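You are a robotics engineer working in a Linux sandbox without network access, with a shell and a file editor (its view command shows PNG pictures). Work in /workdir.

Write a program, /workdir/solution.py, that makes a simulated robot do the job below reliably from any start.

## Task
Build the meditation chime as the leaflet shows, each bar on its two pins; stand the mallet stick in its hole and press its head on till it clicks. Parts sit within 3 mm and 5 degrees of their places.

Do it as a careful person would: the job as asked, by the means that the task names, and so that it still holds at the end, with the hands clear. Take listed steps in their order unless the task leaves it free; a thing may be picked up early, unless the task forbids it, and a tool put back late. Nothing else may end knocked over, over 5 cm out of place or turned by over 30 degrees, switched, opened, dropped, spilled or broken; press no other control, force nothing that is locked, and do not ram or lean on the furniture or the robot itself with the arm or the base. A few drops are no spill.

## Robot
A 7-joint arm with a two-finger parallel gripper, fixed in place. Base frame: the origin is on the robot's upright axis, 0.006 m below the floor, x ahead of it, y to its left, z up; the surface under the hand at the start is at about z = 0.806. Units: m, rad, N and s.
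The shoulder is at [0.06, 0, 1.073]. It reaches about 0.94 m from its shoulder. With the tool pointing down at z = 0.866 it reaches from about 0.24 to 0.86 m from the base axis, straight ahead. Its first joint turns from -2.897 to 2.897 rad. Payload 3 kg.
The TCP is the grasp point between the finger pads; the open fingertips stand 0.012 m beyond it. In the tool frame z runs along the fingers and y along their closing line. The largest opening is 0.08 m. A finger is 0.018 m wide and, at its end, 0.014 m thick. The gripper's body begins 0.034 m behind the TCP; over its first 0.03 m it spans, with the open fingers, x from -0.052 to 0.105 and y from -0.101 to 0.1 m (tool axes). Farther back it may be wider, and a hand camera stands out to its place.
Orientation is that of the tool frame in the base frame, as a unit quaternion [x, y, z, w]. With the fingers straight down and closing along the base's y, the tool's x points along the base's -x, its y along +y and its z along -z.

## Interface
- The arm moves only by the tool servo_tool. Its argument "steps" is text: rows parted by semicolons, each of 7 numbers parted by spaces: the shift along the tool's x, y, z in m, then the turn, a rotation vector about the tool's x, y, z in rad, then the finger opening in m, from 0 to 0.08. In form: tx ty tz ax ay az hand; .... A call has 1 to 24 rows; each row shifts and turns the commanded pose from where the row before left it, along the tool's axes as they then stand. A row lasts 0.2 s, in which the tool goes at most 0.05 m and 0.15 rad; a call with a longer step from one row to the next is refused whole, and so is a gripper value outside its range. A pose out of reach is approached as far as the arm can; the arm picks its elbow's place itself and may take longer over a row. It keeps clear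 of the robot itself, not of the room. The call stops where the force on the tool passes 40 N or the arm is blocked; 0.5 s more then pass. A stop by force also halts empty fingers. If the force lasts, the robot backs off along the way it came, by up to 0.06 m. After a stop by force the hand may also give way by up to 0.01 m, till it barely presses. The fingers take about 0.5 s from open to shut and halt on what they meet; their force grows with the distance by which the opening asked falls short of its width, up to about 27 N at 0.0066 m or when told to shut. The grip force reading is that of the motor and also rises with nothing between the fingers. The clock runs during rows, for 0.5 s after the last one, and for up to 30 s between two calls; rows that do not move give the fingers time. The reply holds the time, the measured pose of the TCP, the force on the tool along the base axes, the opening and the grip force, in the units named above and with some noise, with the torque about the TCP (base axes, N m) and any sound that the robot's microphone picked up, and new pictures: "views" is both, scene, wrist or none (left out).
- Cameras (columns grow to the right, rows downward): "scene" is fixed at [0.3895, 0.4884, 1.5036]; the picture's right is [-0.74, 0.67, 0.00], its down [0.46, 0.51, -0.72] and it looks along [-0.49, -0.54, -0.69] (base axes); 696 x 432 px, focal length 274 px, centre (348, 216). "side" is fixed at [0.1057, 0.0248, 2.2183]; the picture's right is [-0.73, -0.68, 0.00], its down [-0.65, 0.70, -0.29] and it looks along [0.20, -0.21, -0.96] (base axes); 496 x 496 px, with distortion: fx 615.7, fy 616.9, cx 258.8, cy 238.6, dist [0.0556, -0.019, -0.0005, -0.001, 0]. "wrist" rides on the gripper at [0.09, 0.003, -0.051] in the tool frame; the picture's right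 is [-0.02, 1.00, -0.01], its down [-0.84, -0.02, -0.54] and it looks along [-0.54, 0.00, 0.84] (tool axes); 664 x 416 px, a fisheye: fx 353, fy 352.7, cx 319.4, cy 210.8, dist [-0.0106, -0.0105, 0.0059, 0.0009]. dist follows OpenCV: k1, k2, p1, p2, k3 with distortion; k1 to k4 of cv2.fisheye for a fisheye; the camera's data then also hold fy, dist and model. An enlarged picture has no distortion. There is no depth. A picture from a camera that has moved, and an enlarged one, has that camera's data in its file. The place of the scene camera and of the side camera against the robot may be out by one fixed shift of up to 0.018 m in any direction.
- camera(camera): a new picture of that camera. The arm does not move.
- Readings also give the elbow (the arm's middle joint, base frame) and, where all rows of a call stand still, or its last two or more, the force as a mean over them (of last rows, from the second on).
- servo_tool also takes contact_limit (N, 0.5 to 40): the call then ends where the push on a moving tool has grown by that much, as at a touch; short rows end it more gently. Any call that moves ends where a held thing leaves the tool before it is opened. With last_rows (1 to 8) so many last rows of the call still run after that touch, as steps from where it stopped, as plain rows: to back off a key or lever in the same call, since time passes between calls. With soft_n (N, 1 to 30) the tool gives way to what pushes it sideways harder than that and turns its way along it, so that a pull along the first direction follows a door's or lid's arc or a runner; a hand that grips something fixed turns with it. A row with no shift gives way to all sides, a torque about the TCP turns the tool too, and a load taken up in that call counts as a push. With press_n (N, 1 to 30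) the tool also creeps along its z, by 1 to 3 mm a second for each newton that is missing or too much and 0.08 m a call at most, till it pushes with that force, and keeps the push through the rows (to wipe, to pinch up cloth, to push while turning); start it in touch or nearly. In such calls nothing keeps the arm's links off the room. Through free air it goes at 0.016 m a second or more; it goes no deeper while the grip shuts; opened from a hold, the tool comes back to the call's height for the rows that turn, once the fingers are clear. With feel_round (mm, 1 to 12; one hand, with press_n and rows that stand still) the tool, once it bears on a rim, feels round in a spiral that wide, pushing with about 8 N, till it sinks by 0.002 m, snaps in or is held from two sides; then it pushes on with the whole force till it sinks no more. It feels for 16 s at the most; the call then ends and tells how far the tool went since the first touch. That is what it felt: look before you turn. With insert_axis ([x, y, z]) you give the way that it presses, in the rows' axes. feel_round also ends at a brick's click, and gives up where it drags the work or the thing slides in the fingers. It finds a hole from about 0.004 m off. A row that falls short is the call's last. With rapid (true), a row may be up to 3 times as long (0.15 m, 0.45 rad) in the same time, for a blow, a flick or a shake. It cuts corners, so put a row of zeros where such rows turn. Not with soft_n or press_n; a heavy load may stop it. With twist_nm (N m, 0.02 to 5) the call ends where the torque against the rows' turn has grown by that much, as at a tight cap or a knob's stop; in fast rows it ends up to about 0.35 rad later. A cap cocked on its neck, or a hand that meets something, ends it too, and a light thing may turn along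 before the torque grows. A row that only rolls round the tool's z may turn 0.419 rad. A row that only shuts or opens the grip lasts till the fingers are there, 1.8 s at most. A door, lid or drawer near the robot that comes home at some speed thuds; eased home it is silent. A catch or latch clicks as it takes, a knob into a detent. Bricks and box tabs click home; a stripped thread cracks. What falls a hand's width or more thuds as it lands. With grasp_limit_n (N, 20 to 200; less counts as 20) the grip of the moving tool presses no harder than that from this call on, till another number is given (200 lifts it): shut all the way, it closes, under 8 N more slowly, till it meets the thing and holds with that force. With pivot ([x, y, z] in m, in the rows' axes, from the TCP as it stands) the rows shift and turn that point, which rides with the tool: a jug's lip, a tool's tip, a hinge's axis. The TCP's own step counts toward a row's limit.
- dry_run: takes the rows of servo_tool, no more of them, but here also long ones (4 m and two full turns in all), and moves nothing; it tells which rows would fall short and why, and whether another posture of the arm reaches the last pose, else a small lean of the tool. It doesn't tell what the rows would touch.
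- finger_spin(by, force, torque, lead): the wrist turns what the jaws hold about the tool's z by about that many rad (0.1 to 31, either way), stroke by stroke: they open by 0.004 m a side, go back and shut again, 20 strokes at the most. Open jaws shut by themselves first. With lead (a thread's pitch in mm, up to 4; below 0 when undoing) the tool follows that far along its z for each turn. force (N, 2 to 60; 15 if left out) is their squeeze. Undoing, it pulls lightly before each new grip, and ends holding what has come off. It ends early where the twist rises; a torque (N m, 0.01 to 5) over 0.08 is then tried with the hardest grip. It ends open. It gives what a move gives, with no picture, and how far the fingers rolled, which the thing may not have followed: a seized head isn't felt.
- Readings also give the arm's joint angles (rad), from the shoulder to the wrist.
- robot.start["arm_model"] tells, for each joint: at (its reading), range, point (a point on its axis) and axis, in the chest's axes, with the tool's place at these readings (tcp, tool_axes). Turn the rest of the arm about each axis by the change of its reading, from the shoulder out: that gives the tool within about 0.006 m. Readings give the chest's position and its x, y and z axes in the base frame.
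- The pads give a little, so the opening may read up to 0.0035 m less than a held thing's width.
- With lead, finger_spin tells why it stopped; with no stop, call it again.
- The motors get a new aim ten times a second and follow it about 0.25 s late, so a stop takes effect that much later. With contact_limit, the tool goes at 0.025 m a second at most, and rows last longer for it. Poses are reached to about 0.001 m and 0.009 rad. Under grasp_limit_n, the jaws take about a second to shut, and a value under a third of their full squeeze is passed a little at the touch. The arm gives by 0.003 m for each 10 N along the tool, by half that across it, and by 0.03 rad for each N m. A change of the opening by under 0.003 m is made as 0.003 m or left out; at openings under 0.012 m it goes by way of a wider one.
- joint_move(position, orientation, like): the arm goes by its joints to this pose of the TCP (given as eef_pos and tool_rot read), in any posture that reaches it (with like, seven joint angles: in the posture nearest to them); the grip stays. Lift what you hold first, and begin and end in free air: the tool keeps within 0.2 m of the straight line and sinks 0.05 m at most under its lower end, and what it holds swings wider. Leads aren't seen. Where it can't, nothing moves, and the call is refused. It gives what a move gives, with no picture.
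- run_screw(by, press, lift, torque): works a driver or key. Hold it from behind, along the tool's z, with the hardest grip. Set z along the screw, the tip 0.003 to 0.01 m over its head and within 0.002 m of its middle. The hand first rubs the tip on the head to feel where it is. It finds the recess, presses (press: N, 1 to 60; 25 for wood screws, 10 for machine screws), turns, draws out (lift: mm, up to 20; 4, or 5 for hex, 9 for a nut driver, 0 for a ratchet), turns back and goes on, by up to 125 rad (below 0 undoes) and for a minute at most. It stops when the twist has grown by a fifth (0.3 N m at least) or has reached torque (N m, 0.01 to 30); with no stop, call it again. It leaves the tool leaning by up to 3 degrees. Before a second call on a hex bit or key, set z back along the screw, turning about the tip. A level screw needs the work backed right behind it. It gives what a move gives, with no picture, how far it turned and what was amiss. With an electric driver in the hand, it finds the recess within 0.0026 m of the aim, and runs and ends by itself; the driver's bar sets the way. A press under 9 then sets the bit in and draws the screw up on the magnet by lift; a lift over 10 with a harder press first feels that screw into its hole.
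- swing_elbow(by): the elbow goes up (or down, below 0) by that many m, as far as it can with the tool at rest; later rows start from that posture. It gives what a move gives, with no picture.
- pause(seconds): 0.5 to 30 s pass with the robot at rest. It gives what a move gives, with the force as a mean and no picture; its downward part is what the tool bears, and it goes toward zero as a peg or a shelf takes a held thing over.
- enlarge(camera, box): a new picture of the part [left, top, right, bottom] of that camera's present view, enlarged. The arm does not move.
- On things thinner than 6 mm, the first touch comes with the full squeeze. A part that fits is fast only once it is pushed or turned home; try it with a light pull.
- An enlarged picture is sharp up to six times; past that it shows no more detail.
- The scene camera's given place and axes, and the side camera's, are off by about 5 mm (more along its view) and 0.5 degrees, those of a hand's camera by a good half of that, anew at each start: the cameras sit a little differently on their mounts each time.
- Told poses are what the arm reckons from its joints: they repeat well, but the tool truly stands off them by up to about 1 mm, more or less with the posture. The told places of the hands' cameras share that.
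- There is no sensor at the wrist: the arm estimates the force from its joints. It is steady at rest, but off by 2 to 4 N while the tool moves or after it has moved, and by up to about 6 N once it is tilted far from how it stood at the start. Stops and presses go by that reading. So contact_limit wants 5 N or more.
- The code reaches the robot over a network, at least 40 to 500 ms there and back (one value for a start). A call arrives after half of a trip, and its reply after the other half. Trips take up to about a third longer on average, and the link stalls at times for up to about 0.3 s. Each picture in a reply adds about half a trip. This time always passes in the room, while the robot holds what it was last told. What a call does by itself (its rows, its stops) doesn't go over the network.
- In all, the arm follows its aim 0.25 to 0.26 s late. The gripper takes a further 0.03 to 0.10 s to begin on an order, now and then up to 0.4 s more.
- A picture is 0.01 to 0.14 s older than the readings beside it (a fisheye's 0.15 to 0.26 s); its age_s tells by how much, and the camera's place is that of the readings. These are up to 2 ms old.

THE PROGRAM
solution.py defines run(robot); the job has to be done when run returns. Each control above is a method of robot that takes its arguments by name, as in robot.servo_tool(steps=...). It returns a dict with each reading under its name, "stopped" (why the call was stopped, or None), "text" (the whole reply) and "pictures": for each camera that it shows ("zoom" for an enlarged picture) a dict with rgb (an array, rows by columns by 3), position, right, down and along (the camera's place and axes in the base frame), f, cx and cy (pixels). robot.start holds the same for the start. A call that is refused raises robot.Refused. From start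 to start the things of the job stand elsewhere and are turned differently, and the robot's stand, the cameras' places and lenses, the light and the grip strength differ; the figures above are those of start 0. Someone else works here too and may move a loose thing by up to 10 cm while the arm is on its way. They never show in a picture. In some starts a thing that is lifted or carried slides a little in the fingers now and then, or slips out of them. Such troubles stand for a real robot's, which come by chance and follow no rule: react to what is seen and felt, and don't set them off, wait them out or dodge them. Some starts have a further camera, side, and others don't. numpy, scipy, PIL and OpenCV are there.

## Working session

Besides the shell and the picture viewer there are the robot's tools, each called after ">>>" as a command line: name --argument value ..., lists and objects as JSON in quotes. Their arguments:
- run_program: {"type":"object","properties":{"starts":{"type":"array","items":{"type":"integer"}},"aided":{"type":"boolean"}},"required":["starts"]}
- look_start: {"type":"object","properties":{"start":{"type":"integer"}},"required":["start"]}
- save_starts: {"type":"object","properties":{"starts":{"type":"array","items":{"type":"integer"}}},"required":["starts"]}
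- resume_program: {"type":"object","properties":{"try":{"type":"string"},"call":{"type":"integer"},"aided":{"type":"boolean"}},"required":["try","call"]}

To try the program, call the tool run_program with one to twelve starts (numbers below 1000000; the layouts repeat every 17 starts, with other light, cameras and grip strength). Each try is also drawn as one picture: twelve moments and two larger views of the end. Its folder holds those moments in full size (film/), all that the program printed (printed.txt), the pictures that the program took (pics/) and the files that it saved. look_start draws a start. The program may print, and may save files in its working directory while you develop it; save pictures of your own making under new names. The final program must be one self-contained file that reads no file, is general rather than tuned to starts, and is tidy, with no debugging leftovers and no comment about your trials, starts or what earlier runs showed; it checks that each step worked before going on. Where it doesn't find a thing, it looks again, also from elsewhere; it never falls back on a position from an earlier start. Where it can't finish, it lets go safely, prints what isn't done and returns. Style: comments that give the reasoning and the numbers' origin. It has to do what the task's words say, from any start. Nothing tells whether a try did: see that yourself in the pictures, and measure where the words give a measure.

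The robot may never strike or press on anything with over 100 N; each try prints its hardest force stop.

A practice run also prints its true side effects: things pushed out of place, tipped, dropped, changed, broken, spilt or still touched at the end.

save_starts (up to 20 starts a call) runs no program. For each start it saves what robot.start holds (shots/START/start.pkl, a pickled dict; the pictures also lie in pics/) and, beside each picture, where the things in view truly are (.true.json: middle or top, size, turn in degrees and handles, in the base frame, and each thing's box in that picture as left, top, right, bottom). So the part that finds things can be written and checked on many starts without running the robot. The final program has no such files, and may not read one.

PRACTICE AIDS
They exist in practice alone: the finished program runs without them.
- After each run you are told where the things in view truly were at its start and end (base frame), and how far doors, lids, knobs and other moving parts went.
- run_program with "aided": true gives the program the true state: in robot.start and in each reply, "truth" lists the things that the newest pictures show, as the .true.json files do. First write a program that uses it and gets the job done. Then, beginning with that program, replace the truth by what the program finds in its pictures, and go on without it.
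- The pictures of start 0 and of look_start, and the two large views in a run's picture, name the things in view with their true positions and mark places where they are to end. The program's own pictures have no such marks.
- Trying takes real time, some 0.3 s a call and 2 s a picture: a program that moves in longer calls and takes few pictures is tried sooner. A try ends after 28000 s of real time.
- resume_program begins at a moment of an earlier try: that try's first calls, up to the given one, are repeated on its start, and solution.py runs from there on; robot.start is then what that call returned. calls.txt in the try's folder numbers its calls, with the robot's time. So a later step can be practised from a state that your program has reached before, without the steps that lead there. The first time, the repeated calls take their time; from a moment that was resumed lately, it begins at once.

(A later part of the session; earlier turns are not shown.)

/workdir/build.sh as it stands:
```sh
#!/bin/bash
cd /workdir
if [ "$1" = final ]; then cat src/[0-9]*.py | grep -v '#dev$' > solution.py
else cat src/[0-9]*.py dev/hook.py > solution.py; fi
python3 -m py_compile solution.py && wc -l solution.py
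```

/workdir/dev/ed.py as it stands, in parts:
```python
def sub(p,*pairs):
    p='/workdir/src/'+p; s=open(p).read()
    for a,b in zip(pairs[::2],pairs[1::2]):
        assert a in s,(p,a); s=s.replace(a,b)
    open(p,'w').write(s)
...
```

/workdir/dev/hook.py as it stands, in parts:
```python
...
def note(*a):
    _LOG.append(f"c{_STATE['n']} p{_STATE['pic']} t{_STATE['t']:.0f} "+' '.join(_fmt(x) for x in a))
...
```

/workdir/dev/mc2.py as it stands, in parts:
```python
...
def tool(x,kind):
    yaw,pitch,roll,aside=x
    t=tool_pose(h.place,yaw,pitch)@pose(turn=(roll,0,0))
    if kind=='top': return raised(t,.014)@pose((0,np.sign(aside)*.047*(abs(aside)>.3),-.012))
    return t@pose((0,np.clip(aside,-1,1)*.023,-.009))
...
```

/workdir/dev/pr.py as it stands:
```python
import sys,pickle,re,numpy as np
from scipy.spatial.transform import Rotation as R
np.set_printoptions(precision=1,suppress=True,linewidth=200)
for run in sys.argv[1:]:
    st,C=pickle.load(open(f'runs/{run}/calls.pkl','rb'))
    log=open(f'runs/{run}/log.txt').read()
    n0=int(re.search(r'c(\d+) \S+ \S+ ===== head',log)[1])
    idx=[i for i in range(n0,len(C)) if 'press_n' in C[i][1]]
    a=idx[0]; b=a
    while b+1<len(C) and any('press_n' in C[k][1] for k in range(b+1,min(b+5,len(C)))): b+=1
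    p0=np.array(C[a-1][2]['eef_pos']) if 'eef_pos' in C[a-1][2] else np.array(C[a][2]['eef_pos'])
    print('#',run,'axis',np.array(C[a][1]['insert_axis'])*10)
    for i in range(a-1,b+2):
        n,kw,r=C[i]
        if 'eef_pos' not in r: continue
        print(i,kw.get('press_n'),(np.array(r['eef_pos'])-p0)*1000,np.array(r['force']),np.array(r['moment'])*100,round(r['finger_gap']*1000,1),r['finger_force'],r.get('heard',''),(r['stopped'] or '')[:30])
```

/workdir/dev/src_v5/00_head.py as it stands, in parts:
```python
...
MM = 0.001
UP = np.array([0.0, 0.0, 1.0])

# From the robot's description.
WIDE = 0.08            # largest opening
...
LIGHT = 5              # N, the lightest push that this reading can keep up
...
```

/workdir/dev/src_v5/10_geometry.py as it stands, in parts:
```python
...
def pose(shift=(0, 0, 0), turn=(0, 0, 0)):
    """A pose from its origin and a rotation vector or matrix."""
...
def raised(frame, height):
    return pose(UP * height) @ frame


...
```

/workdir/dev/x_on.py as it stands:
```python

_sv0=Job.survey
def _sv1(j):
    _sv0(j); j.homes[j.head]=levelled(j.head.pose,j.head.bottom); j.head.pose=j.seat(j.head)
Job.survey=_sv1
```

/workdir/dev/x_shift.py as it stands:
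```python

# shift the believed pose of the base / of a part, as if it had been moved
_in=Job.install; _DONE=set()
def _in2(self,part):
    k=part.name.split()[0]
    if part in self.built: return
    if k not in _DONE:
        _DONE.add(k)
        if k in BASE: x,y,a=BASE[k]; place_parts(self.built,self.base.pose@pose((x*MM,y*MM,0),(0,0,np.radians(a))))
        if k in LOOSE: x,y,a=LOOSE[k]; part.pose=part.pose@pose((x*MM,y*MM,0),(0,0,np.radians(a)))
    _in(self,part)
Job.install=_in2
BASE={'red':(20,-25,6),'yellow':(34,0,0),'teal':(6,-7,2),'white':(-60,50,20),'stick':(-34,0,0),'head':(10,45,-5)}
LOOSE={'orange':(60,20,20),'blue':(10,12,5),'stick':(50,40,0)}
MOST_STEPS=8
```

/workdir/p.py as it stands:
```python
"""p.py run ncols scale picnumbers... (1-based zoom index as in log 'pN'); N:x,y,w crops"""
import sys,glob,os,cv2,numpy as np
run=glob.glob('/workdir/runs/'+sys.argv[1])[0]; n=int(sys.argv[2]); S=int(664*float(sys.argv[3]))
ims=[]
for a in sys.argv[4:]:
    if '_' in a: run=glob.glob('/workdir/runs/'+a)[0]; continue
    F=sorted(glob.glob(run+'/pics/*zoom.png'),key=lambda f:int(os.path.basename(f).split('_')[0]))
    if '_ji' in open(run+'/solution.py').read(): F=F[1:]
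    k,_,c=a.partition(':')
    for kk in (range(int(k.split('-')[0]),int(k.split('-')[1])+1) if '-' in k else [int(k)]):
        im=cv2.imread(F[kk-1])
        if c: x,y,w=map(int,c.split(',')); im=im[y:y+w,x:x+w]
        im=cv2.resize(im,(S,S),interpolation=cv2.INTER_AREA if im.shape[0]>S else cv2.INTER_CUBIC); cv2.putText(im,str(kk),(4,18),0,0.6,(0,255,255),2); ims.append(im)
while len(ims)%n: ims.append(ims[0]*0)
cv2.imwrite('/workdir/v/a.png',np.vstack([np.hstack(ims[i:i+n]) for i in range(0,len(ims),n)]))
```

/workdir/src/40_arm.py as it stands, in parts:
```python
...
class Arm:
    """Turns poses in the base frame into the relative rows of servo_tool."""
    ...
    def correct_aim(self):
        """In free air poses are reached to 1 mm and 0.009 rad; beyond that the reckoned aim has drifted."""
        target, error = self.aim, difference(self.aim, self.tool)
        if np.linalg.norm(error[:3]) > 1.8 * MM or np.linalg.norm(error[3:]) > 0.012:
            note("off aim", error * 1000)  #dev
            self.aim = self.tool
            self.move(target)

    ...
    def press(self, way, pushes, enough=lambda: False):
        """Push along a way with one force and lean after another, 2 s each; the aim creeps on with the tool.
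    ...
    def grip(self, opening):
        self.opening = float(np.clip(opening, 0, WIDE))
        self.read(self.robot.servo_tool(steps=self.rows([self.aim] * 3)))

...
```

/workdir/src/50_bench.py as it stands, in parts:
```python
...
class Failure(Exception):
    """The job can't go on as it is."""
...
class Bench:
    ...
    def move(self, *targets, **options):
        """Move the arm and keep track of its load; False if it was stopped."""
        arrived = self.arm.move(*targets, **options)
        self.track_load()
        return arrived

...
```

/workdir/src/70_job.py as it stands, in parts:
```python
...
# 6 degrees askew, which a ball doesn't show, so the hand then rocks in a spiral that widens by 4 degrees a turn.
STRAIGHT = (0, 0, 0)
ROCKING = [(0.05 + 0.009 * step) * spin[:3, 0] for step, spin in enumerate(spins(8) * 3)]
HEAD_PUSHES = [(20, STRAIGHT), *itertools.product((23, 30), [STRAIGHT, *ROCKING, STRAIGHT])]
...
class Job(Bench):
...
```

```bash
cd /workdir && ./S 046_start215 | cut -c1-600; sed -n 130,400p src/50_bench.py
```

```text
#046_start215
p0 head: =9.6 slidep4 =14.7 g1 P4 P20 P23 P22 P22 P22 P25 P21 P24 P25 P24 P24 !p17:head isn't hea? hea+ g55 !p25:fingers missed head g73 !p31:base isn't L P5 L P4 L P5 L P2 !p39:base isn't L P4 !p43:base isn't layp43

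    def views_round(self, part):
        """Close views from two sides, which fix its height and tilt as one can't; the head's socket wants three."""
        share = 1.0 if part.turns else 0.6 if part is self.head else 0.75
        turns = (3.0, 0.9, -0.9, 0, 2.0) if part is self.head else (0.9, -0.9, 0, 2.0, 3.0)
        views = (self.camera.view(part.middle, share) for turn in turns
                 if self.stand_over(part.middle, 0.19, turn, -0.15) and self.in_sight(part))
        return list(itertools.islice(views, 2 + (part is self.head)))

    def in_sight(self, part):
        eye = (self.arm.tool @ self.camera.mount)[:3, 3]
        sight, clutter = unit(eye - part.middle), self.clutter - part.middle
        barring = (np.linalg.norm(np.cross(clutter, sight), axis=1) < 20 * MM) & (clutter @ sight > 0)
        return barring.sum() < 5 and not self.base.hides(part.middle[None], eye)[0]

    # -- the base, the kit's size and the camera's mount --

    def resize(self, factor):
        self.mm *= factor
        for part in self.parts:
            part.resize(self.mm / MM)

    def sight_base(self, view, middle, half):
        """Find the base in one view. A kit of another size looks nearer or farther there."""
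        starts = [pose((found[:3, 3] - view.eye) * farther) @ found
                  for _, found in search(self.base, view, middle, half, cell=4 * MM)
                  for farther in (0, -0.04, 0.04, -0.08)]
        self.base.pose = starts[0]
        return fit([self.base], [view], (20, 20, 30, 15, 15, 60), reach=8, starts=starts[1:])

    def find_base(self):
        """Look round from the start's height, which is clear of everything on the bench."""
        height = max(self.arm.tool[2, 3], self.level + 0.33)
        for bearing in (0.2, -0.5, 0.9, -1.2, 1.6, -1.9):
            self.travel(self.arm.from_polar(np.r_[0.38, bearing, height, -self.arm.mid_twist, 0, 0, 0]))
            middle = np.r_[self.arm.tool[:2, 3], self.level + BASE_HEIGHT * self.mm]
            for _, found in search(self.base, self.camera.wide_view(), middle, 0.55, cell=4 * MM, count=1):
                if self.stand_over(found[:3, 3], 0.36):
                    view = self.camera.view()
                    seen = self.sight_base(view, found[:3, 3], 0.3)
                    note("base", _, seen)  #dev
                    if seen > 0.7:
                        return view
                    self.base.pose = None
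        raise Setback("the base wasn't found")

    def calibrate(self):
        """Find the base's pose, its size and the mount error that agree with views from all sides."""
        sightings = [(self.find_base(), self.base.pose)]
        self.agree(sightings)
        for turn, pitch, height in ((-1.6, -0.1, 0.24), (-0.5, 0.55, 0.3), (0.3, -0.15, 0.23),
                                    (1.5, 0.45, 0.3), (3.0, 0.0, 0.25)):
            known = self.base.pose
            if self.stand_over(known[:3, 3], height, turn, pitch):
                view = self.camera.view()
                seen = self.sight_base(view, known[:3, 3], 0.26)
                note("calibration view", seen)  #dev
                if seen > 0.7:
                    sightings.append((view, self.base.pose))
            self.base.pose = known
            self.agree(sightings)
        if len(sightings) < 3:
            raise Setback("the base couldn't be measured")
        self.touch_base()

    def touch_base(self):
        """The views tell least how far up the fingers the camera sits; a touch on the base tells that."""
        spot = carry(self.base.pose, (0, 40 * self.mm, 0))
        touch = backed(tool_pose(spot, self.arm.bearing(spot)), FINGERTIP)
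        self.arm.opening = 0
        self.travel(raised(touch, 0.015))
        if not self.move(raised(touch, -6 * MM), step=CREEP, contact_limit=TOUCH):
            note("touch base", (self.arm.tool - touch)[:3, 3] * 1000, self.arm.force)  #dev
            self.arm.press(LIGHT)
            error = np.clip(self.arm.tool[2, 3] - touch[2, 3], -3 * MM, 3 * MM)
            note("touch base", error * 1000, self.arm.force)  #dev
            camera = self.camera
            camera.mount_error = pose(-error * camera.mount[2, :3]) @ camera.mount_error
            self.base.pose, self.level = raised(self.base.pose, error), self.level + error
        self.move(raised(touch, 0.03))
        note("after press", difference(self.arm.aim, self.arm.tool) * 1000)  #dev
        self.arm.opening = WIDE

    def agree(self, sightings):
        start = levelled(self.base.pose, self.base.place[2])
        corners = self.base.solids[0][:4] * 0.8

        def misfit(x):
            base, size, mount_error = start @ pose(x[:3], (0, 0, x[3])), 1 + x[4], pose(x[5:8], x[8:])
            # The mount is good to 3 mm and 5 mrad, the guessed height to 10 mm, a view to 0.3 mm.
            errors = [x[5:8] / (3 * MM), x[8:] / 0.005,
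                      [(base[2, 3] - BASE_HEIGHT * self.mm * size - BENCH_GUESS) / (10 * MM)]]
            for view, seen_at in sightings:
                seen = carry(inverse(view.pose) @ seen_at, corners)
                reckoned = carry(inverse(view.told @ mount_error) @ base, corners * size)
                errors.append(np.cross(unit(seen), reckoned).ravel() / (0.3 * MM * size))
            return np.concatenate(errors)

        x = least_squares(misfit, np.zeros(11), x_scale=MM, loss="soft_l1", f_scale=2).x
        self.base.pose = start @ pose(x[:3], (0, 0, x[3]))
        self.camera.mount_error = pose(x[5:8], x[8:])
        self.resize(1 + x[4])
        # A sighting of the resized base lies as much farther along its line of sight.
        sightings[:] = [(view, pose((at[:3, 3] - view.eye) * x[4]) @ at) for view, at in sightings]
        self.level = self.base.place[2] - BASE_HEIGHT * self.mm
        note("agree", len(sightings), "size", self.mm * 1e6, "level", self.level * 1000, "mount", x[5:] * 1000, "base", self.base.place * 1000)  #dev

    def fit_chime(self, views, **options):
        """Fit the base and all that is built on it. It starts level each time, so errors don't add up."""
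        place_parts(self.built, levelled(self.base.pose, self.level + BASE_HEIGHT * self.mm))
        return fit(self.built, views, ON_THE_LEVEL, self.others(*self.built), **options)

    def seek_base(self):
        """Find the base again after it has been moved, with all that is built on it."""
        known = self.base.pose
        for turn in (0, 1.5, -1.5):
            if self.stand_over(known[:3, 3], 0.36, turn):
                view = self.camera.view()
                # Bars hide most of the base, but then tell its place themselves, but for a half turn.
                starts = [found @ spin @ inverse(landmark.pose) @ known for landmark in reversed(self.built[:5])
                          for _, found in search(landmark, view, landmark.place, 0.3, cell=3 * MM, count=2)
                          for spin in spins(2)]
                if self.fit_chime([view], reach=8, starts=starts) > 0.7:
                    return
                place_parts(self.built, known)
        raise Setback("the base wasn't found")

    # -- the loose parts --

    def behind(self):
        """The direction across the base, away from the robot and the bench's front edge."""
        across = self.base.pose[:3, 1]
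        return across * np.sign((self.base.place - self.arm.shoulder) @ across)

    def stations(self):
        """Places to look at: the parts are laid out up to 0.45 m beside the base and 0.3 m behind it."""
        return [carry(self.base.pose, (x, 0, -BASE_HEIGHT * self.mm)) + y * self.behind()
                for x, y in ((0.33, 0.0), (0.2, 0.17), (-0.05, 0.19), (-0.3, 0.2), (-0.33, -0.02))]

    def survey(self):
        self.calibrate()
        looks = [(station, self.three_views()) for station in self.stations() if self.stand_over(station, 0.36)]
        for part in (*self.bars, *self.bridges, self.stick, self.head):
            self.spot(part, looks)
        self.map_clutter(looks)
        self.map_boards(looks)

    def map_boards(self, looks):
        loads = self.others(self.base, self.stick, self.head)
        cloud = np.vstack([board_points(views[0], station + UP * BOARD_HEIGHT * self.mm, 0.28, self.base, loads)
                           for station, views in looks])
        # Set 3 mm low, the points don't count against fingertips that stop just over them.
        self.boards = cloud[np.unique((cloud / (4 * MM)).round(), axis=0, return_index=True)[1]] - UP * 3 * MM

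    def map_clutter(self, looks):
        clouds = [self.clutter]
        for station, (first, *partners) in looks:
            one, other = (stereo_points(first, partner, station, 0.32) for partner in partners)
            # Wood grain makes false points along one baseline, but not the same along both.
            if len(one) and len(other):
                clouds.append(one[cKDTree(other).query(one)[0] < 4 * MM])
        cloud = np.unique((np.vstack(clouds) / (4 * MM)).round(), axis=0) * 4 * MM
        cloud = cloud[cloud[:, 2] > self.level + 12 * MM]
        for part in self.others():
            cloud = cloud[part.distance(cloud) > 20 * MM]
        # A surface has some 25 points within 12 mm of each; stray points have few.
        cloud = cloud[cKDTree(cloud).query(cloud, 12)[0][:, -1] < 12 * MM]
        # Low points are told from the bench too poorly, but for those at the foot of something tall.
        self.clutter = cloud[cKDTree(cloud[cloud[:, 2] > self.level + 30 * MM]).query(cloud)[0] < 25 * MM]

    def rests(self, part, fallen):
        """The heights over the bench and the attitudes at which to search for a part's origin."""
        floors = [RAIL_HEIGHT if part in self.bars else BOARD_HEIGHT if part in self.bridges else BOARD_HEIGHT / 2]
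        attitudes = [np.eye(4)]
        if fallen:
            floors = [BOARD_HEIGHT / 2, RAIL_HEIGHT, BASE_HEIGHT, BASE_HEIGHT + BRIDGE_HEIGHT + BAR_THICKNESS]
            attitudes += [pose(turn=(np.pi / 2, 0, 0))] * (part is not self.head)
        return [(floor * self.mm - carry(lying, part.corners)[:, 2].min(), lying)
                for floor, lying in itertools.product(floors, attitudes)]

    def leanings(self, part):
        """Poses from which to fit a part that may lean on something."""
        if part is self.head or part is self.stick and part.pose[2, 2] > 0.9:
            return []
        length = np.eye(3)[part.extent.argmax()]
        across = unit(np.cross(part.pose[2, :3], length))
        return [part.turned(pitch * across) @ inverse(part.pose) @ part.turned(roll * length)
                for pitch in both_ways(0.22, 0.45) for roll in both_ways(*[0.5] * bool(part.turns))][1:]

    def lose(self, part):
        self.lost_at[part].append(part.middle)
        part.pose = None

    def seek(self, part):
        """Look for a lost part round where it was last, then all over the bench, then from other sides."""
        self.arm.opening = WIDE
        last = (self.lost_at[part] or [self.base.place])[-1]
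        places = sorted((last, self.base.place, *self.stations()), key=lambda place: np.linalg.norm(place - last))
        for turn, place in itertools.product((0, 1.6, -1.6), places):
            station = np.r_[place[:2], self.level]
            if not self.stand_over(station, 0.3, turn):
                continue
            views = self.three_views()
            # Whatever moved this part may have moved its neighbours.
            moved = [other for other in self.others(*self.built) if np.linalg.norm(other.middle - station) < 0.15
                     and support([other], views, self.others(other), if_hidden=1.0) < 0.4]
            for other in moved:
                self.lose(other)
            for sought in (*moved, part):
                if sought is self.stick or not self.spot(sought, [(station, views)], least=1.25):
                    self.spot(sought, [(station, views)], fallen=True)
            if part.pose is not None:
                return self.map_clutter([(station, views)])
        raise Failure(f"the {part.name} wasn't found")

    def matches(self, part, looks, fallen):
        for station, views in looks:
            if part is self.stick:
                found = [search_stick(views, station + UP * 6 * MM, 0.24, self.mm, upright) for upright in {True, not fallen}]
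            else:
                found = [search(part, views[0], station + UP * height, 0.28, lying, count=3 if part.turns else 8)
                         for height, lying in self.rests(part, fallen)]
            yield from ((score, at, views) for score, at in itertools.chain(*found))

    def spot(self, part, looks, fallen=False, least=1.0):
        """Set the part's pose to its best match in the looks; False if none is good enough.

        Support and half the score add up to 1.1 to 1.4 for the right thing, to 0.9 for look-alikes.
        """
        others, best = self.others(part), None
        matches = [match for match in self.matches(part, looks, fallen)
                   if all(other.distance(carry(match[1], [part.centre]))[0] > 0 for other in others)]
        for score, part.pose, views in sorted(matches, key=lambda match: -match[0])[:8 if fallen else 5]:
            if fallen:
                seen = self.refit(part, views, ANYHOW, reach=8, starts=self.leanings(part))
            else:
                seen = self.refit(part, views, np.multiply(AS_IT_LAY, 2))
            note("   ", part.name, score, seen, carry(inverse(self.base.pose), part.middle) * 1000, part.pose[2, :3] * 10)  #dev
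            # A match counts for less each time that a closer look doesn't bear it out.
            seen -= 0.1 * sum(np.linalg.norm(place - part.middle) < 15 * MM for place in self.lost_at[part][1:])
            if seen + score / 2 > least:
                least, best = seen + score / 2, part.pose
                if seen > 0.95:
                    break
        part.pose = best
        note("spotted", part.name, least, best is not None and truth_error(part))  #dev
        return best is not None

    def can_be(self, part):
        """A part fits its picture in the leaflet, or the edges of other parts, only if it is sunk into something."""
        core = (part.skin() + part.middle) / 2
        sunk = (np.mean(other.distance(core) < 0) > 0.2 for other in self.others(part, self.stick))
        return part.bottom > self.level - 6 * MM and not any(sunk)

    def refit(self, part, views, slack=AS_IT_LAY, **options):
        before = part.pose  #dev
        if part is self.head:
            slack = (*slack[:3], 0.1, 0.1, 0.1)    # a ball's outline doesn't show its turns
        seen = fit([part], views, slack, self.others(part), possible=self.can_be, **options)
        note("refit", part.name, seen, difference(before, part.pose) * 1000, truth_error(part))  #dev
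        return seen
```

```bash
cd /workdir && python3 - <<'E'
import sys; sys.path.insert(0,'dev')
from ed import *
sub('50_bench.py','self.arm.press(LIGHT)','self.arm.press(-UP, [(LIGHT, STRAIGHT)])')
sub('70_job.py','STRAIGHT = (0, 0, 0)\n','')
sub('00_head.py','UP = np.array([0.0, 0.0, 1.0])\n','UP = np.array([0.0, 0.0, 1.0])\nSTRAIGHT = (0, 0, 0)    # no lean\n')
E
python3 dev/pr.py 045_start209 046_start215 | cut -c1-100; ./P 046_start215 13 17 | grep -v "head press" | head -8;  ./P 046_start215 30 43 | grep -E "chime|refit stick|head press|SETB"
```

```text
# 045_start209 axis [ 0.  0. 10.]
9 None [0. 0. 0.] [ 0.8 -0.5  4.4] [ 13.  14. -21.] 0.0 23.1  stopped in row 24: the force o
10 30 [ 2.1  1.9 -2.1] [ 1.9 -0.4 29. ] [ 17.  23. -22.] 0.0 23.2  
11 None [ 3.   2.  -2.2] [ 2.  -0.1 32.3] [ 15.  27. -22.] 0.0 22.9  
12 5 [-0.1 -0.3 -1.2] [2.1 0.2 5.1] [  5.  22. -26.] 0.0 22.6  
13 8 [-0.4  2.3 -1.1] [2.5 0.  7.5] [  5.  21. -22.] 0.0 23.7  
14 None [-1.2  1.8 25. ] [ 2.  -0.6  0.6] [ 24.  31. -14.] 0.0 23.3  
# 046_start215 axis [-0.  0. 10.]
11 None [0. 0. 0.] [ 0.2 -0.6  0.5] [14.  5. -6.] 0.0 16.5  stopped in row 24: the force o
12 30 [ 1.9  2.3 -1.9] [ 1.9 -0.9 29.4] [  1.  14. -10.] 0.0 17.1  
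13 None [ 2.4  1.6 -2.1] [ 1.1 -1.  33.2] [  1.   4. -12.] 0.0 16.6  
14 5 [-0.5  0.4 -0.5] [0. 0. 5.] [-4.  1. -3.] 0.0 16.8  
15 8 [-6.8  3.2 -0.6] [0.6 0.6 7.4] [-12. -11.  -1.] 0.0 16.8  
16 None [-8.1  3.  24.9] [0.8 0.7 0.7] [ 4. 16. -1.] 0.0 16.4  
p13 refit head 0.96 [0.0 -0.2 0.3 0.0 -0.0 0.0] 
p13 at grasp [0.0 0.1 0.4 0.0 0.0 4.1] [1.0 0.4 1.6] 43.90
p13 gripped 26.30 27.99 24.10 [1.0 0.3 2.0]
p14 travel at 314.85
p15 travel at 314.85
p15 off aim [0.4 0.5 1.8 -3.1 -2.9 -7.3]
p16 travel at 314.85
p17 refit head 0.15 [3.6 -6.4 4.3 -0.0 -0.0 0.0] 
p31 chime 0.47 [-0.8 0.8 -1.9 -3.5 -1.8 -3.4] 
p31 SETBACK the base isn't where it was
p33 chime 0.96 [0.0 0.4 -0.4 0.6 1.8 -0.7] 
p33 refit stick 0.95 [0.1 -0.3 -1.1 7.4 -0.7 3.1] 
p34 chime 0.93 [-0.1 -0.4 -0.1 -0.7 1.5 1.3] 
p34 refit stick 0.95 [0.2 2.2 -0.1 -22.2 4.2 -4.3] 
p34 head press 5 [0.5 0.4 16.0]
p35 chime 0.95 [0.3 0.2 -0.1 -0.2 0.4 -0.5] 
p35 refit stick 0.97 [0.6 2.2 -1.7 -18.2 6.0 -4.9] 
p35 head press 4 [-0.8 0.0 17.0]
p36 chime 0.93 [-0.2 0.0 0.1 0.3 0.1 -0.0] 
p36 refit stick 0.92 [0.0 1.0 -2.8 2.9 -2.9 -11.4] 
p36 head press 5 [0.2 -2.5 20.1]
p37 chime 0.94 [0.1 -0.4 0.2 0.4 0.6 -0.3] 
p37 refit stick 0.96 [0.7 2.2 -4.6 -8.9 2.8 -2.6] 
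p38 chime 0.92 [-0.1 0.3 0.0 -0.1 0.4 -0.1] 
p38 refit stick 0.93 [0.8 -2.0 -3.6 25.9 -0.8 -15.1] 
p38 head press 2 [1.4 -0.2 -26.7]
p39 chime 0.36 [0.3 0.3 -0.5 -2.1 -3.2 -1.3] 
p39 SETBACK the base isn't where it was
p41 chime 0.89 [-0.2 -0.6 -0.2 0.3 4.0 -5.1] 
p41 refit stick 0.55 [-2.1 0.3 1.7 -27.1 -37.9 -20.7] 
p42 chime 0.89 [-0.1 0.1 0.1 -0.6 2.5 0.9] 
p42 refit stick 0.45 [3.3 -0.9 3.2 -1.9 27.0 -38.1] 
p42 head press 4 [-1.1 2.2 -6.8]
p43 chime 0.44 [0.9 -0.3 0.0 -2.3 -3.1 -3.6] 
p43 SETBACK the base isn't where it was
```

```bash
cd /workdir && sed -i "s/if 'press_n' in C\[i\]\[1\]\]/if 'press_n' in C[i][1] and C[i][2]['finger_gap']>.01]/" dev/pr.py && python3 dev/pr.py 045_start209 046_start215 | cut -c1-90; python3 p.py 046_start215 6 0.3 13 31 34 37 38 39
```

```text
# 045_start209 axis [ 0.1 -0.  10. ]
42 None [0. 0. 0.] [ 1.5 -0.8  1.4] [11. 21. -9.] 26.4 32.0  
43 12 [ 0.4  0.9 -0.4] [ 1.6 -2.  11.1] [17. 17. -7.] 26.4 32.1  
44 5 [ 0.2  0.5 -0.3] [ 1.1 -2.1  4.9] [ 19.  16. -11.] 26.4 32.0  
45 20 [ 1.7  0.6 -1.4] [ 1.6 -2.1 19.8] [ 17.  21. -17.] 26.1 32.5  
46 23 [ 1.9  1.9 -2.5] [ 2.4 -2.3 23.9] [ 21.  30. -15.] 26.1 32.4  
47 23 [ 2.   0.7 -2.8] [ 1.7 -0.4 23.2] [ 10.  16. -17.] 26.1 31.5  
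48 23 [ 2.3  1.2 -3. ] [ 2.1 -0.5 22.5] [16. 27. -9.] 26.1 31.7  
49 23 [ 2.1  1.4 -3.2] [ 2.2 -0.5 23.4] [ 21.  22. -22.] 26.1 31.9  
50 23 [ 2.1  1.5 -3.7] [ 2.6 -0.9 22.4] [ 12.  35. -24.] 26.1 31.5  
51 23 [ 1.6  1.6 -4. ] [ 2.6 -0.5 23.3] [  5.  45. -22.] 26.1 31.6  
52 23 [ 1.4  2.  -4.3] [ 1.7 -0.7 23.1] [  8.  36. -10.] 26.1 31.7  
53 23 [ 1.5  1.2 -4.5] [ 2.7 -0.3 23.1] [ 1. 32.  3.] 26.1 31.6  
54 23 [ 2.   0.8 -4.7] [ 1.8 -1.5 22.9] [ 22.  35. -11.] 26.1 31.7  
55 23 [ 2.   0.6 -4.8] [ 1.5 -0.4 22.2] [ 17.   9. -18.] 26.1 31.8  
56 23 [ 2.   0.1 -5.1] [ 1.7 -0.1 23.3] [ 18.  23. -12.] 26.1 31.9  
57 23 [ 2.4  1.  -5.2] [ 1.6  0.  23.1] [15. 18.  1.] 26.1 31.6  
58 23 [ 2.2  1.  -6.8] [ 2.6 -0.9 23.2] [15. 28. -7.] 26.1 31.9  
59 23 [ 2.   1.4 -7.6] [ 2.1 -1.6 22.5] [ 10.  29. -23.] 26.1 31.7  
60 23 [ 2.1  1.9 -8.8] [ 3.1 -2.7 22.9] [ 19.  49. -12.] 26.1 32.2  
61 23 [ 1.5  1.3 -9.6] [ 2.  -0.7 22.8] [ 9. 25. -5.] 26.1 31.6  
62 23 [  2.5   0.  -10.3] [ 3.3 -0.5 23.4] [-9. 17. 11.] 26.1 32.1  
63 23 [  2.5  -0.3 -10.8] [ 1.8 -3.2 21.7] [10.  6.  4.] 26.1 31.9 snap 
64 5 [ 0.8 -0.1 -8.9] [ 1.6 -1.1  6.5] [ 8. 18.  4.] 26.1 32.1 pop 
65 None [-2.3  0.2 -8.2] [ 2.7 -2.   6.4] [12. 28.  1.] 26.1 32.1  
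# 046_start215 axis [ 0. -0. 10.]
45 None [0. 0. 0.] [1.  0.3 2. ] [-5. 16.  2.] 26.3 24.1  
46 12 [ 1.3  0.3 -1. ] [ 1.6  0.8 11.9] [-7. 17.  8.] 26.3 24.2  
47 5 [ 1.   0.2 -0.8] [-0.3  1.   4.5] [-16.  -2.  -1.] 26.3 24.3  
48 20 [ 2.2  1.2 -1.9] [ 0.8 -0.2 19.8] [-8.  6. -6.] 26.3 23.7  
49 23 [ 2.9  0.9 -2.3] [ 1.  -0.8 22.7] [-7.  4. -6.] 26.3 24.0  
50 23 [ 2.8  1.2 -5.4] [ 2.5 -0.7 21.6] [6. 8. 5.] 26.0 24.1  
51 23 [ 3.8  0.7 -5.6] [ 1.1 -0.2 22.1] [ 9. -6. 18.] 26.0 24.1  
52 23 [ 3.6  1.3 -6.9] [ 2.2  1.  22.5] [-4.  2.  7.] 26.3 23.4  
53 23 [ 3.7  1.8 -7.1] [ 2.4  0.  25.1] [  1.  15. -12.] 26.0 23.9  
54 23 [ 2.5  1.5 -7.1] [ 0.8 -0.3 21. ] [ -2.  -2. -12.] 26.0 24.0  
55 23 [ 2.8  1.6 -7.4] [ 1.2 -0.1 23.8] [ 4.  4. -4.] 26.3 24.2  
56 23 [ 2.8  2.1 -7.6] [ 1.5  0.7 24.9] [-15.   8.  -1.] 26.3 24.4  
57 23 [ 3.2  0.8 -7.9] [ 2.  -0.4 23.7] [-5. -5. -9.] 26.3 24.1  
58 23 [ 3.3  0.2 -8.3] [ 1.3 -0.1 23.8] [ -7. -17. -15.] 26.3 23.8  
59 5 [ 1.  -0.5 -7.3] [1.4 0.2 5.5] [  3. -16. -14.] 26.3 24.0  
60 None [-14.1   2.2  -5.9] [ 1.1 -1.2  6.2] [ 11. -13.  -4.] 26.3 24.4  
```

View /workdir/v/a.png

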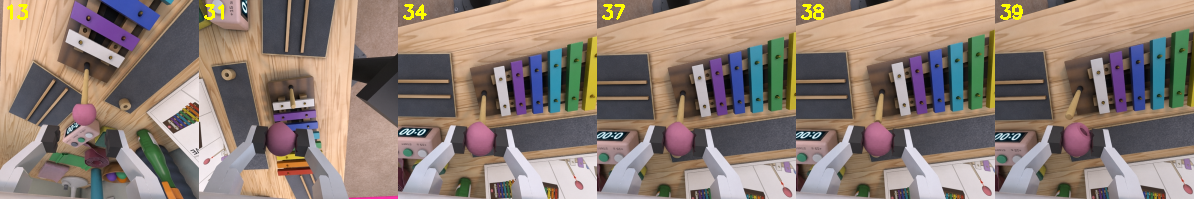

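```bash
cd /workdir; for r in runs/0{23,30,36}_*; do ./S $(basename $r) | grep " head:" | grep -o " L" | wc -l; done | tr '\n' ' '; cat > dev/x_tr.py <<'E'

_rd=Arm.read
def _rd2(self,reply):
    _rd(self,reply)
    if _STATE.get('trace') and self.gap>.02:
        z=self.robot.r.camera(camera="wrist"); T={t['name']:t for t in z['truth']}
        h,s=T.get('mallet head'),T.get('mallet stick')
        if z.get('heard'): _rd(self,dict(reply,heard=z['heard']))
        if h and s: note('TR',h['tilt'],s['tilt'],np.subtract(h['centre'],s['centre'])*1000,round((self.tool[2,3]-h['centre'][2])*1000),reply.get('heard',''),z.get('heard',''))
Arm.read=_rd2
_po=Job.press_on
def _po2(self,h):
    _STATE['trace']=1; r=_po(self,h); self.arm.grip(self.arm.gap+.016); _STATE['trace']=0
    raise Failure('done')
Job.press_on=_po2; Job.withdraw=lambda s:None
E
python3 dev/mk.py 036_start209 head x_shift.py x_on.py x_tr.py 'BASE={};LOOSE={}'
```

```text
1 1 1 1 1 1 9 1 1 1 1 1 1 1 0 1 0 1 1 1 1 1 1 1 1 1 call 582
```

>>> resume_program --try "036_start209" --call 669 --aided true

```text
start 209: the program ran to its end; ended at 1605 s after 114 calls; force stops 0; side effects: ch head on the floor; the hand isn't clear of ch stick; picture: runs/047_start209/film.png
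truly, at the start (base frame, m): chime base middle [0.411, 0.385, 0.82], turned -45.0 degrees; pin bridge middle [0.518, 0.459, 0.821], turned 131.0 degrees; pin bridge middle [0.554, 0.522, 0.821], turned 130.0 degrees; chime bar middle [0.169, 0.593, 0.816], turned 132.0 degrees; chime bar middle [0.08, 0.692, 0.816], turned 136.0 degrees; chime bar middle [0.595, 0.173, 0.816], turned 134.0 degrees; chime bar middle [0.678, 0.061, 0.816], turned -47.0 degrees; chime bar middle [0.554, 0.212, 0.816], turned 151.0 degrees; chime bar middle [0.64, 0.124, 0.816], turned 145.0 degrees; chime bar middle [0.206, 0.543, 0.816], turned 131.0 degrees; chime bar middle [0.147, 0.655, 0.816], turned -65.0 degrees; mallet stick middle [0.637, 0.351, 0.879], turned 18.0 degrees; mallet head middle [0.427, 0.801, 0.808], turned 95.0 degrees; bar board middle [0.155, 0.621, 0.804], turned -49.0 degrees
truly, at the end (base frame, m): chime base middle [0.411, 0.385, 0.82], turned -45.0 degrees; pin bridge middle [0.376, 0.369, 0.85], turned 138.0 degrees; pin bridge middle [0.427, 0.42, 0.85], turned 132.0 degrees; chime bar middle [0.317, 0.48, 0.857], turned 135.0 degrees; chime bar middle [0.34, 0.455, 0.857], turned 135.0 degrees; chime bar middle [0.365, 0.431, 0.857], turned 135.0 degrees; chime bar middle [0.389, 0.406, 0.857], turned -45.0 degrees; chime bar middle [0.414, 0.382, 0.857], turned 135.0 degrees; chime bar middle [0.438, 0.358, 0.857], turned 135.0 degrees; chime bar middle [0.462, 0.334, 0.857], turned 135.0 degrees; chime bar middle [0.486, 0.309, 0.857], turned -45.0 degrees; mallet stick middle [0.515, 0.282, 0.882], turned 14.0 degrees; mallet head middle [0.281, 0.154, 0.022], turned -163.0 degrees; bar board middle [0.616, 0.127, 0.804], turned -47.0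 degrees; bridge board middle [0.544, 0.491, 0.81], turned -51.0 degrees; add key middle [0.756, 0.229, 0.855], slid to -0.0 (shut 0.0, open 0.002)
truly, parts that move: add key slides from 0 (shut) to 2 (open) mm: -0 at the start, -0 to -0 on the way, -0 at the end; start key slides from 0 (shut) to 2 (open) mm: -0 at the start, -0 to -0 on the way, -0 at the end
Stopped: done. Not in place: head.
```

```bash
cd /workdir && grep " TR " runs/047_start209/log.txt | cut -d' ' -f5- | sed 's/\.0//g' | tr '\n' ';'
```

```text
19 1 [3 -2 83] 4  ;19 1 [3 -3 83] 4  ;20 1 [4 -3 82] 4  ;21 1 [4 -3 82] 4  ;24 1 [4 -4 82] 3  ;25 1 [4 -4 82] 3  ;25 1 [4 -3 82] 3  ;25 1 [4 -3 82] 2  ;24 1 [4 -3 82] 2  ;24 1 [4 -4 82] 2  ;26 1 [4 -4 82] 2  ;31 2 [4 -4 81] 3  ;36 2 [5 -4 81] 2  ;37 1 [5 -4 81] 2  ;37 1 [5 -4 81] 2  ;35 1 [5 -3 81] 2  ;35 1 [6 -3 81] 1  ;35 1 [5 -4 81] 0  ;37 1 [5 -5 81] 0  ;47 2 [6 -6 80] -1  ;54 1 [7 -6 79] 0  ;56 1 [8 -5 79] -1  ;57 1 [9 -5 78] 0  ;56 1 [8 -5 79] -1  ;49 1 [7 -3 79] -1  ;44 1 [6 -4 80] -1  ;47 1 [5 -5 80] -2  ;57 2 [7 -7 78] -1  ;57 2 [8 -5 78] -1  ;57 2 [9 -5 78] -1  ;59 2 [9 -6 78] -1  ;61 2 [9 -6 78] -1 snap ;59 2 [7 -5 80] -1 pop ;59 4 [5 -5 81] -1  ;98 0 [-212 -113 -420] 500 thud ;
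```

```bash
cd /workdir; cat > dev/x_sq.py <<'E'

def _tilt(j):
    z=j.arm.robot.r.camera(camera="wrist"); return [t['tilt'] for t in z['truth'] if t['name']=='mallet head'][0]
def _take(j,part,grasp):
    a=j.arm; home=a.aim
    for d in ASIDES:
        home=home@pose((0,d*MM,0)); a.move(home,step=.002)
        a.grip(0); out=[d,_tilt(j)]; z0=a.tool[2,3]
        a.move(raised(home,.006),step=.002); out+=[_tilt(j),'|']
        a.move(home,step=.0015)
        for f in FORCES:
            a.press(-UP,[(f,STRAIGHT)]); out+=[_tilt(j),round((a.tool[2,3]-z0)*1000,1)]
        a.move(raised(home,.006),step=.002); out+=['|',_tilt(j)]
        a.correct_aim(); a.move(home,step=.0015); a.grip(a.gap+.02); print(*out)
    raise Failure('done')
Job.take=_take; Job.withdraw=lambda s:None
E
python3 dev/mk.py 023_start30 head x_shift.py x_sq.py 'BASE={};LOOSE={};ASIDES=(0,0,1,-2,2,-3,4,-6);FORCES=(10,18)'
```

```text
call 430
```

>>> resume_program --try "023_start30" --call 430 --aided true

```text
start 30: the program ran to its end; ended at 1025 s after 152 calls; force stops 0; side effects: the hand isn't clear of ch head; picture: runs/048_start30/film.png
truly, at the start (base frame, m): chime base middle [0.534, 0.177, 0.824], turned -79.0 degrees; pin bridge middle [0.706, 0.246, 0.825], turned 88.0 degrees; pin bridge middle [0.762, 0.231, 0.825], turned 95.0 degrees; chime bar middle [0.475, 0.592, 0.82], turned -103.0 degrees; chime bar middle [0.568, -0.23, 0.82], turned 107.0 degrees; chime bar middle [0.538, -0.171, 0.82], turned 88.0 degrees; chime bar middle [0.534, -0.133, 0.82], turned 87.0 degrees; chime bar middle [0.491, 0.477, 0.82], turned -78.0 degrees; chime bar middle [0.511, 0.404, 0.82], turned 82.0 degrees; chime bar middle [0.508, 0.533, 0.82], turned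 -83.0 degrees; chime bar middle [0.527, -0.053, 0.82], turned -80.0 degrees; mallet stick middle [0.756, 0.064, 0.887], turned -75.0 degrees; mallet head middle [0.681, 0.435, 0.82], turned -100.0 degrees; bridge board middle [0.736, 0.236, 0.813], turned -86.0 degrees; bar board middle [0.495, 0.511, 0.807], turned -83.0 degrees
truly, at the end (base frame, m): chime base middle [0.534, 0.177, 0.824], turned -79.0 degrees; pin bridge middle [0.493, 0.184, 0.856], turned 104.0 degrees; pin bridge middle [0.569, 0.199, 0.856], turned 98.0 degrees; chime bar middle [0.507, 0.317, 0.864], turned -79.0 degrees; chime bar middle [0.514, 0.281, 0.864], turned 101.0 degrees; chime bar middle [0.52, 0.245, 0.864], turned 101.0 degrees; chime bar middle [0.528, 0.209, 0.864], turned 101.0 degrees; chime bar middle [0.535, 0.174, 0.864], turned -79.0 degrees; chime bar middle [0.542, 0.138, 0.864], turned 101.0 degrees; chime bar middle [0.548, 0.103, 0.864], turned -79.0 degrees; chime bar middle [0.556, 0.066, 0.864], turned -79.0 degrees; mallet stick middle [0.563, 0.025, 0.89], turned -93.0 degrees; mallet head middle [0.682, 0.432, 0.82], turned -99.0 degrees; yoga block middle [0.757, 0.609, 0.836], turned -16.0 degrees; bar board middle [0.496, 0.513, 0.807], turned -83.0 degrees; bridge board middle [0.738, 0.238, 0.813], turned -86.0 degrees
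truly, parts that move: middle bench drawer slides from 0 (shut) to 360 (open) mm: 0 at the start, 0 to 0 on the way, 0 at the end; add key slides from 0 (shut) to 2 (open) mm: -0 at the start, -0 to -0 on the way, -0 at the end; start key slides from 0 (shut) to 2 (open) mm: -0 at the start, -0 to -0 on the way, -0 at the end; mat spray trigger turns from 0 (shut) to 20 (open) degrees: -0 at the start, -0 to -0 on the way, -0 at the end; clear key slides from 0 (shut) to 2 (open) mm: -0 at the start, -0 to -0 on the way, -0 at the end
0 0 0 | 0 0.1 0 -0.1 | 0
0 0 0 | 0 -0.2 0 -0.1 | 0
1 0 0 | 0 -0.2 0 -0.2 | 0
-2 0 0 | 0 -0.1 0 -0.1 | 0
2 0 0 | 0 -0.3 0 -0.3 | 0
-3 0 0 | 0 0.2 0 0.1 | 0
4 1 1 | 1 0.0 0 -0.5 | 0
-6 1 1 | 1 -0.1 0 -0.8 | 0
Stopped: done. Not in place: head.
```

```bash
cd /workdir; for r in 023_start30 036_start215; do awk '/===== head/{f=1} f' runs/$r/log.txt | grep -E "gripped|at grasp|in hand|lowered|refit head" | sed -n 4,10p | cut -c1-110; done; for r in runs/0{23,30,36}_*; do echo -n "$(basename $r) "; awk '/===== head/{f=1} f' $r/log.txt | grep -E "in hand" | head -2 | cut -d' ' -f6-8 | tr '\n' ' '; ./S $(basename $r) | grep " head:" | grep -oE " P[0-9]+" | tail -1; done
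```

```text
c446 p125 t830 at grasp [-0.3 -0.5 -0.0 1.1 2.6 -3.1] [-0.6 -2.0 1.5] 46.40
c447 p125 t831 gripped 28.40 30.09 30.10 [-0.7 -2.1 1.5]
c451 p126 t840 refit head 0.93 [-0.7 0.6 0.6 -0.0 -0.0 -0.0] 
c451 p126 t840 in hand [-0.7 -0.2 5.0] [12.8 -0.8 -999.9]
c453 p127 t842 refit head 1.00 [-0.2 0.2 -0.0 -0.0 0.0 -0.0] 
c453 p127 t842 in hand [-0.7 0.1 5.1] [12.8 -0.8 -999.9]
c456 p127 t848 lowered [0.9 0.3 8.8] [-1.1 -1.4 0.6]
c330 p97 t547 at grasp [0.8 -0.4 0.3 0.3 -1.8 -4.5] [-0.5 1.4 0.4] 75.90
c331 p97 t549 gripped 26.50 27.99 24.20 [-0.8 1.3 0.5]
c335 p98 t557 refit head 1.00 [1.5 0.4 2.0 0.0 0.0 0.0] 
c335 p98 t557 in hand [0.3 0.0 4.4] [-391.1 -2.1 -920.4]
c337 p99 t560 refit head 0.98 [-0.1 -0.0 -0.1 0.0 0.0 0.0] 
c337 p99 t560 in hand [0.3 0.1 4.4] [-391.1 -2.1 -920.4]
c341 p99 t566 lowered [0.3 0.5 8.6] [0.5 1.0 1.4]
023_start22 [-1.5 0.1 6.0] [-1.6 0.3 6.2]  P20
023_start26 [-0.1 0.3 3.7] [-0.1 0.1 3.8]  P20
023_start30 [-0.7 -0.2 5.0] [-0.7 0.1 5.1]  P30
023_start32 [-0.7 -0.5 3.2] [-0.4 -0.3 2.9]  P20
023_start33 [0.7 0.2 3.4] [0.7 -0.1 3.0]  P20
023_start38 [-0.1 0.2 4.2] [-0.1 0.4 4.6]  P20
030_start102 [-0.1 0.1 4.1] [-0.2 -0.0 4.0]  P20
030_start103 [0.0 -0.0 4.7] [0.1 -0.0 4.8]  P20
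030_start104 [-0.8 -0.5 3.9] [-0.7 -0.2 3.6]  P20
030_start105 [-0.3 0.6 3.5] [-0.2 0.7 3.5]  P20
030_start108 [0.9 -0.1 4.1] [1.0 0.2 3.7]  P30
030_start109 [-0.3 -0.0 4.5] [-0.3 -0.0 4.0]  P20
030_start110 [-0.5 0.7 3.9] [-0.5 0.6 3.4]  P20
030_start112 [-0.5 -0.0 5.7] [-0.4 -0.3 5.5]  P20
030_start113 030_start114 [-1.2 0.1 3.9] [-1.2 -0.1 4.0]  P20
030_start116 036_start204 [0.1 0.4 2.6] [0.1 0.6 2.7]  P20
036_start208 [-0.5 0.1 3.5] [-0.4 -0.1 3.7]  P20
036_start209 [-0.1 0.0 4.5] [-0.7 0.1 5.1]  P36
036_start213 [-0.0 -0.3 2.5] [-0.0 -0.3 2.6]  P20
036_start215 [0.3 0.0 4.4] [0.3 0.1 4.4]  P36
036_start217 [-0.7 0.5 3.1] [-0.7 0.3 3.4]  P20
036_start218 [-0.5 -0.3 3.7] [-0.5 -0.2 3.6]  P20
036_start219 [-0.2 -0.0 3.4] [-0.2 0.2 3.4]  P20
036_start220 [0.3 0.8 3.5] [0.3 0.7 3.9]  P20
```

```bash
cd /workdir && cat > solution.py <<'E'
def run(robot):
    print([t for t in robot.camera(camera="wrist")['truth'] if t['name']=='mallet head'])
E
```

```text
(no output)
```

>>> resume_program --try "023_start30" --call 455 --aided true

```text
start 30: the program ran to its end; ended at 845 s after 1 calls; force stops 0; side effects: ch head is still touched; picture: runs/049_start30/film.png
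truly, at the start (base frame, m): chime base middle [0.534, 0.177, 0.824], turned -79.0 degrees; pin bridge middle [0.706, 0.246, 0.825], turned 88.0 degrees; pin bridge middle [0.762, 0.231, 0.825], turned 95.0 degrees; chime bar middle [0.475, 0.592, 0.82], turned -103.0 degrees; chime bar middle [0.568, -0.23, 0.82], turned 107.0 degrees; chime bar middle [0.538, -0.171, 0.82], turned 88.0 degrees; chime bar middle [0.534, -0.133, 0.82], turned 87.0 degrees; chime bar middle [0.491, 0.477, 0.82], turned -78.0 degrees; chime bar middle [0.511, 0.404, 0.82], turned 82.0 degrees; chime bar middle [0.508, 0.533, 0.82], turned -83.0 degrees; chime bar middle [0.527, -0.053, 0.82], turned -80.0 degrees; mallet stick middle [0.756, 0.064, 0.887], turned -75.0 degrees; mallet head middle [0.681, 0.435, 0.82], turned -100.0 degrees; bridge board middle [0.736, 0.236, 0.813], turned -86.0 degrees; bar board middle [0.495, 0.511, 0.807], turned -83.0 degrees
truly, at the end (base frame, m): chime base middle [0.534, 0.177, 0.824], turned -79.0 degrees; pin bridge middle [0.493, 0.184, 0.856], turned 104.0 degrees; pin bridge middle [0.569, 0.199, 0.856], turned 98.0 degrees; chime bar middle [0.507, 0.317, 0.864], turned -79.0 degrees; chime bar middle [0.514, 0.281, 0.864], turned 101.0 degrees; chime bar middle [0.52, 0.245, 0.864], turned 101.0 degrees; chime bar middle [0.528, 0.209, 0.864], turned 101.0 degrees; chime bar middle [0.535, 0.174, 0.864], turned -79.0 degrees; chime bar middle [0.542, 0.138, 0.864], turned 101.0 degrees; chime bar middle [0.548, 0.103, 0.864], turned -79.0 degrees; chime bar middle [0.556, 0.066, 0.864], turned -79.0 degrees; mallet stick middle [0.563, 0.025, 0.89], turned -93.0 degrees; mallet head middle [0.562, 0.024, 0.99], turned -117.0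 degrees; bar board middle [0.548, -0.149, 0.807], turned -86.0 degrees; add key middle [0.728, -0.148, 0.857], slid to -0.0 (shut 0.0, open 0.002); start key middle [0.731, -0.188, 0.857], slid to -0.0 (shut 0.0, open 0.002)
truly, parts that move: add key slides from 0 (shut) to 2 (open) mm: -0 at the start, -0 to -0 on the way, -0 at the end; start key slides from 0 (shut) to 2 (open) mm: -0 at the start, -0 to -0 on the way, -0 at the end
[{'name': 'mallet head', 'centre': [0.562, 0.024, 0.99], 'size': [0.03, 0.029, 0.026], 'yaw': -117.0, 'tilt': 1, 'foot_top_z': [0.976, 1.003]}]
```

```bash
cd /workdir; cat > dev/e_low.py <<'E'
import numpy as np
from scipy.spatial.transform import Rotation as R
np.set_printoptions(precision=1,suppress=True)
def run(robot):
    S={}
    def go(d,n,**k):
        M=R.from_quat(S['r']['tool_rot']).as_matrix(); v=np.array(d)/1000@M/n
        S['r']=robot.servo_tool(steps=";".join([f"{v[0]} {v[1]} {v[2]} 0 0 0 0"]*n),**k); return S['r']
    pos=lambda:np.array(S['r']['eef_pos'])*1000
    def to(p):
        for _ in range(4):
            e=p-pos()
            if abs(e).max()<.6: break
            go(e*(abs(e)>.5),3)
    def tr():
        T={t['name']:t for t in robot.camera(camera="wrist")['truth']}; h,s=T['mallet head'],T['mallet stick']
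        return h['tilt'],np.subtract(h['centre'],s['centre'])*1000
    S['r']=robot.servo_tool(steps="0 0 0 0 0 0 0"); p0=pos()
    for x,y in OFFS:
        to(p0+(x,y,0)); at=pos()-p0
        for _ in range(3):
            if go((0,0,-24*STEP),24,contact_limit=LIM)['stopped']: break
        print(at[:2],pos()-p0,S['r']['force'][2],*tr(),S['r'].get('heard',''))
        go((0,0,p0[2]-pos()[2]),4)
E
(cat dev/e_low.py; echo "STEP=.4; LIM=5; OFFS=((0,0),(0,1),(1,1),(1,0),(-1,0),(0,-1),(0,2),(2,0),(-2,0),(0,-2),(0,3),(3,0),(0,-3),(0,0))") > solution.py
```

```text
(no output)
```

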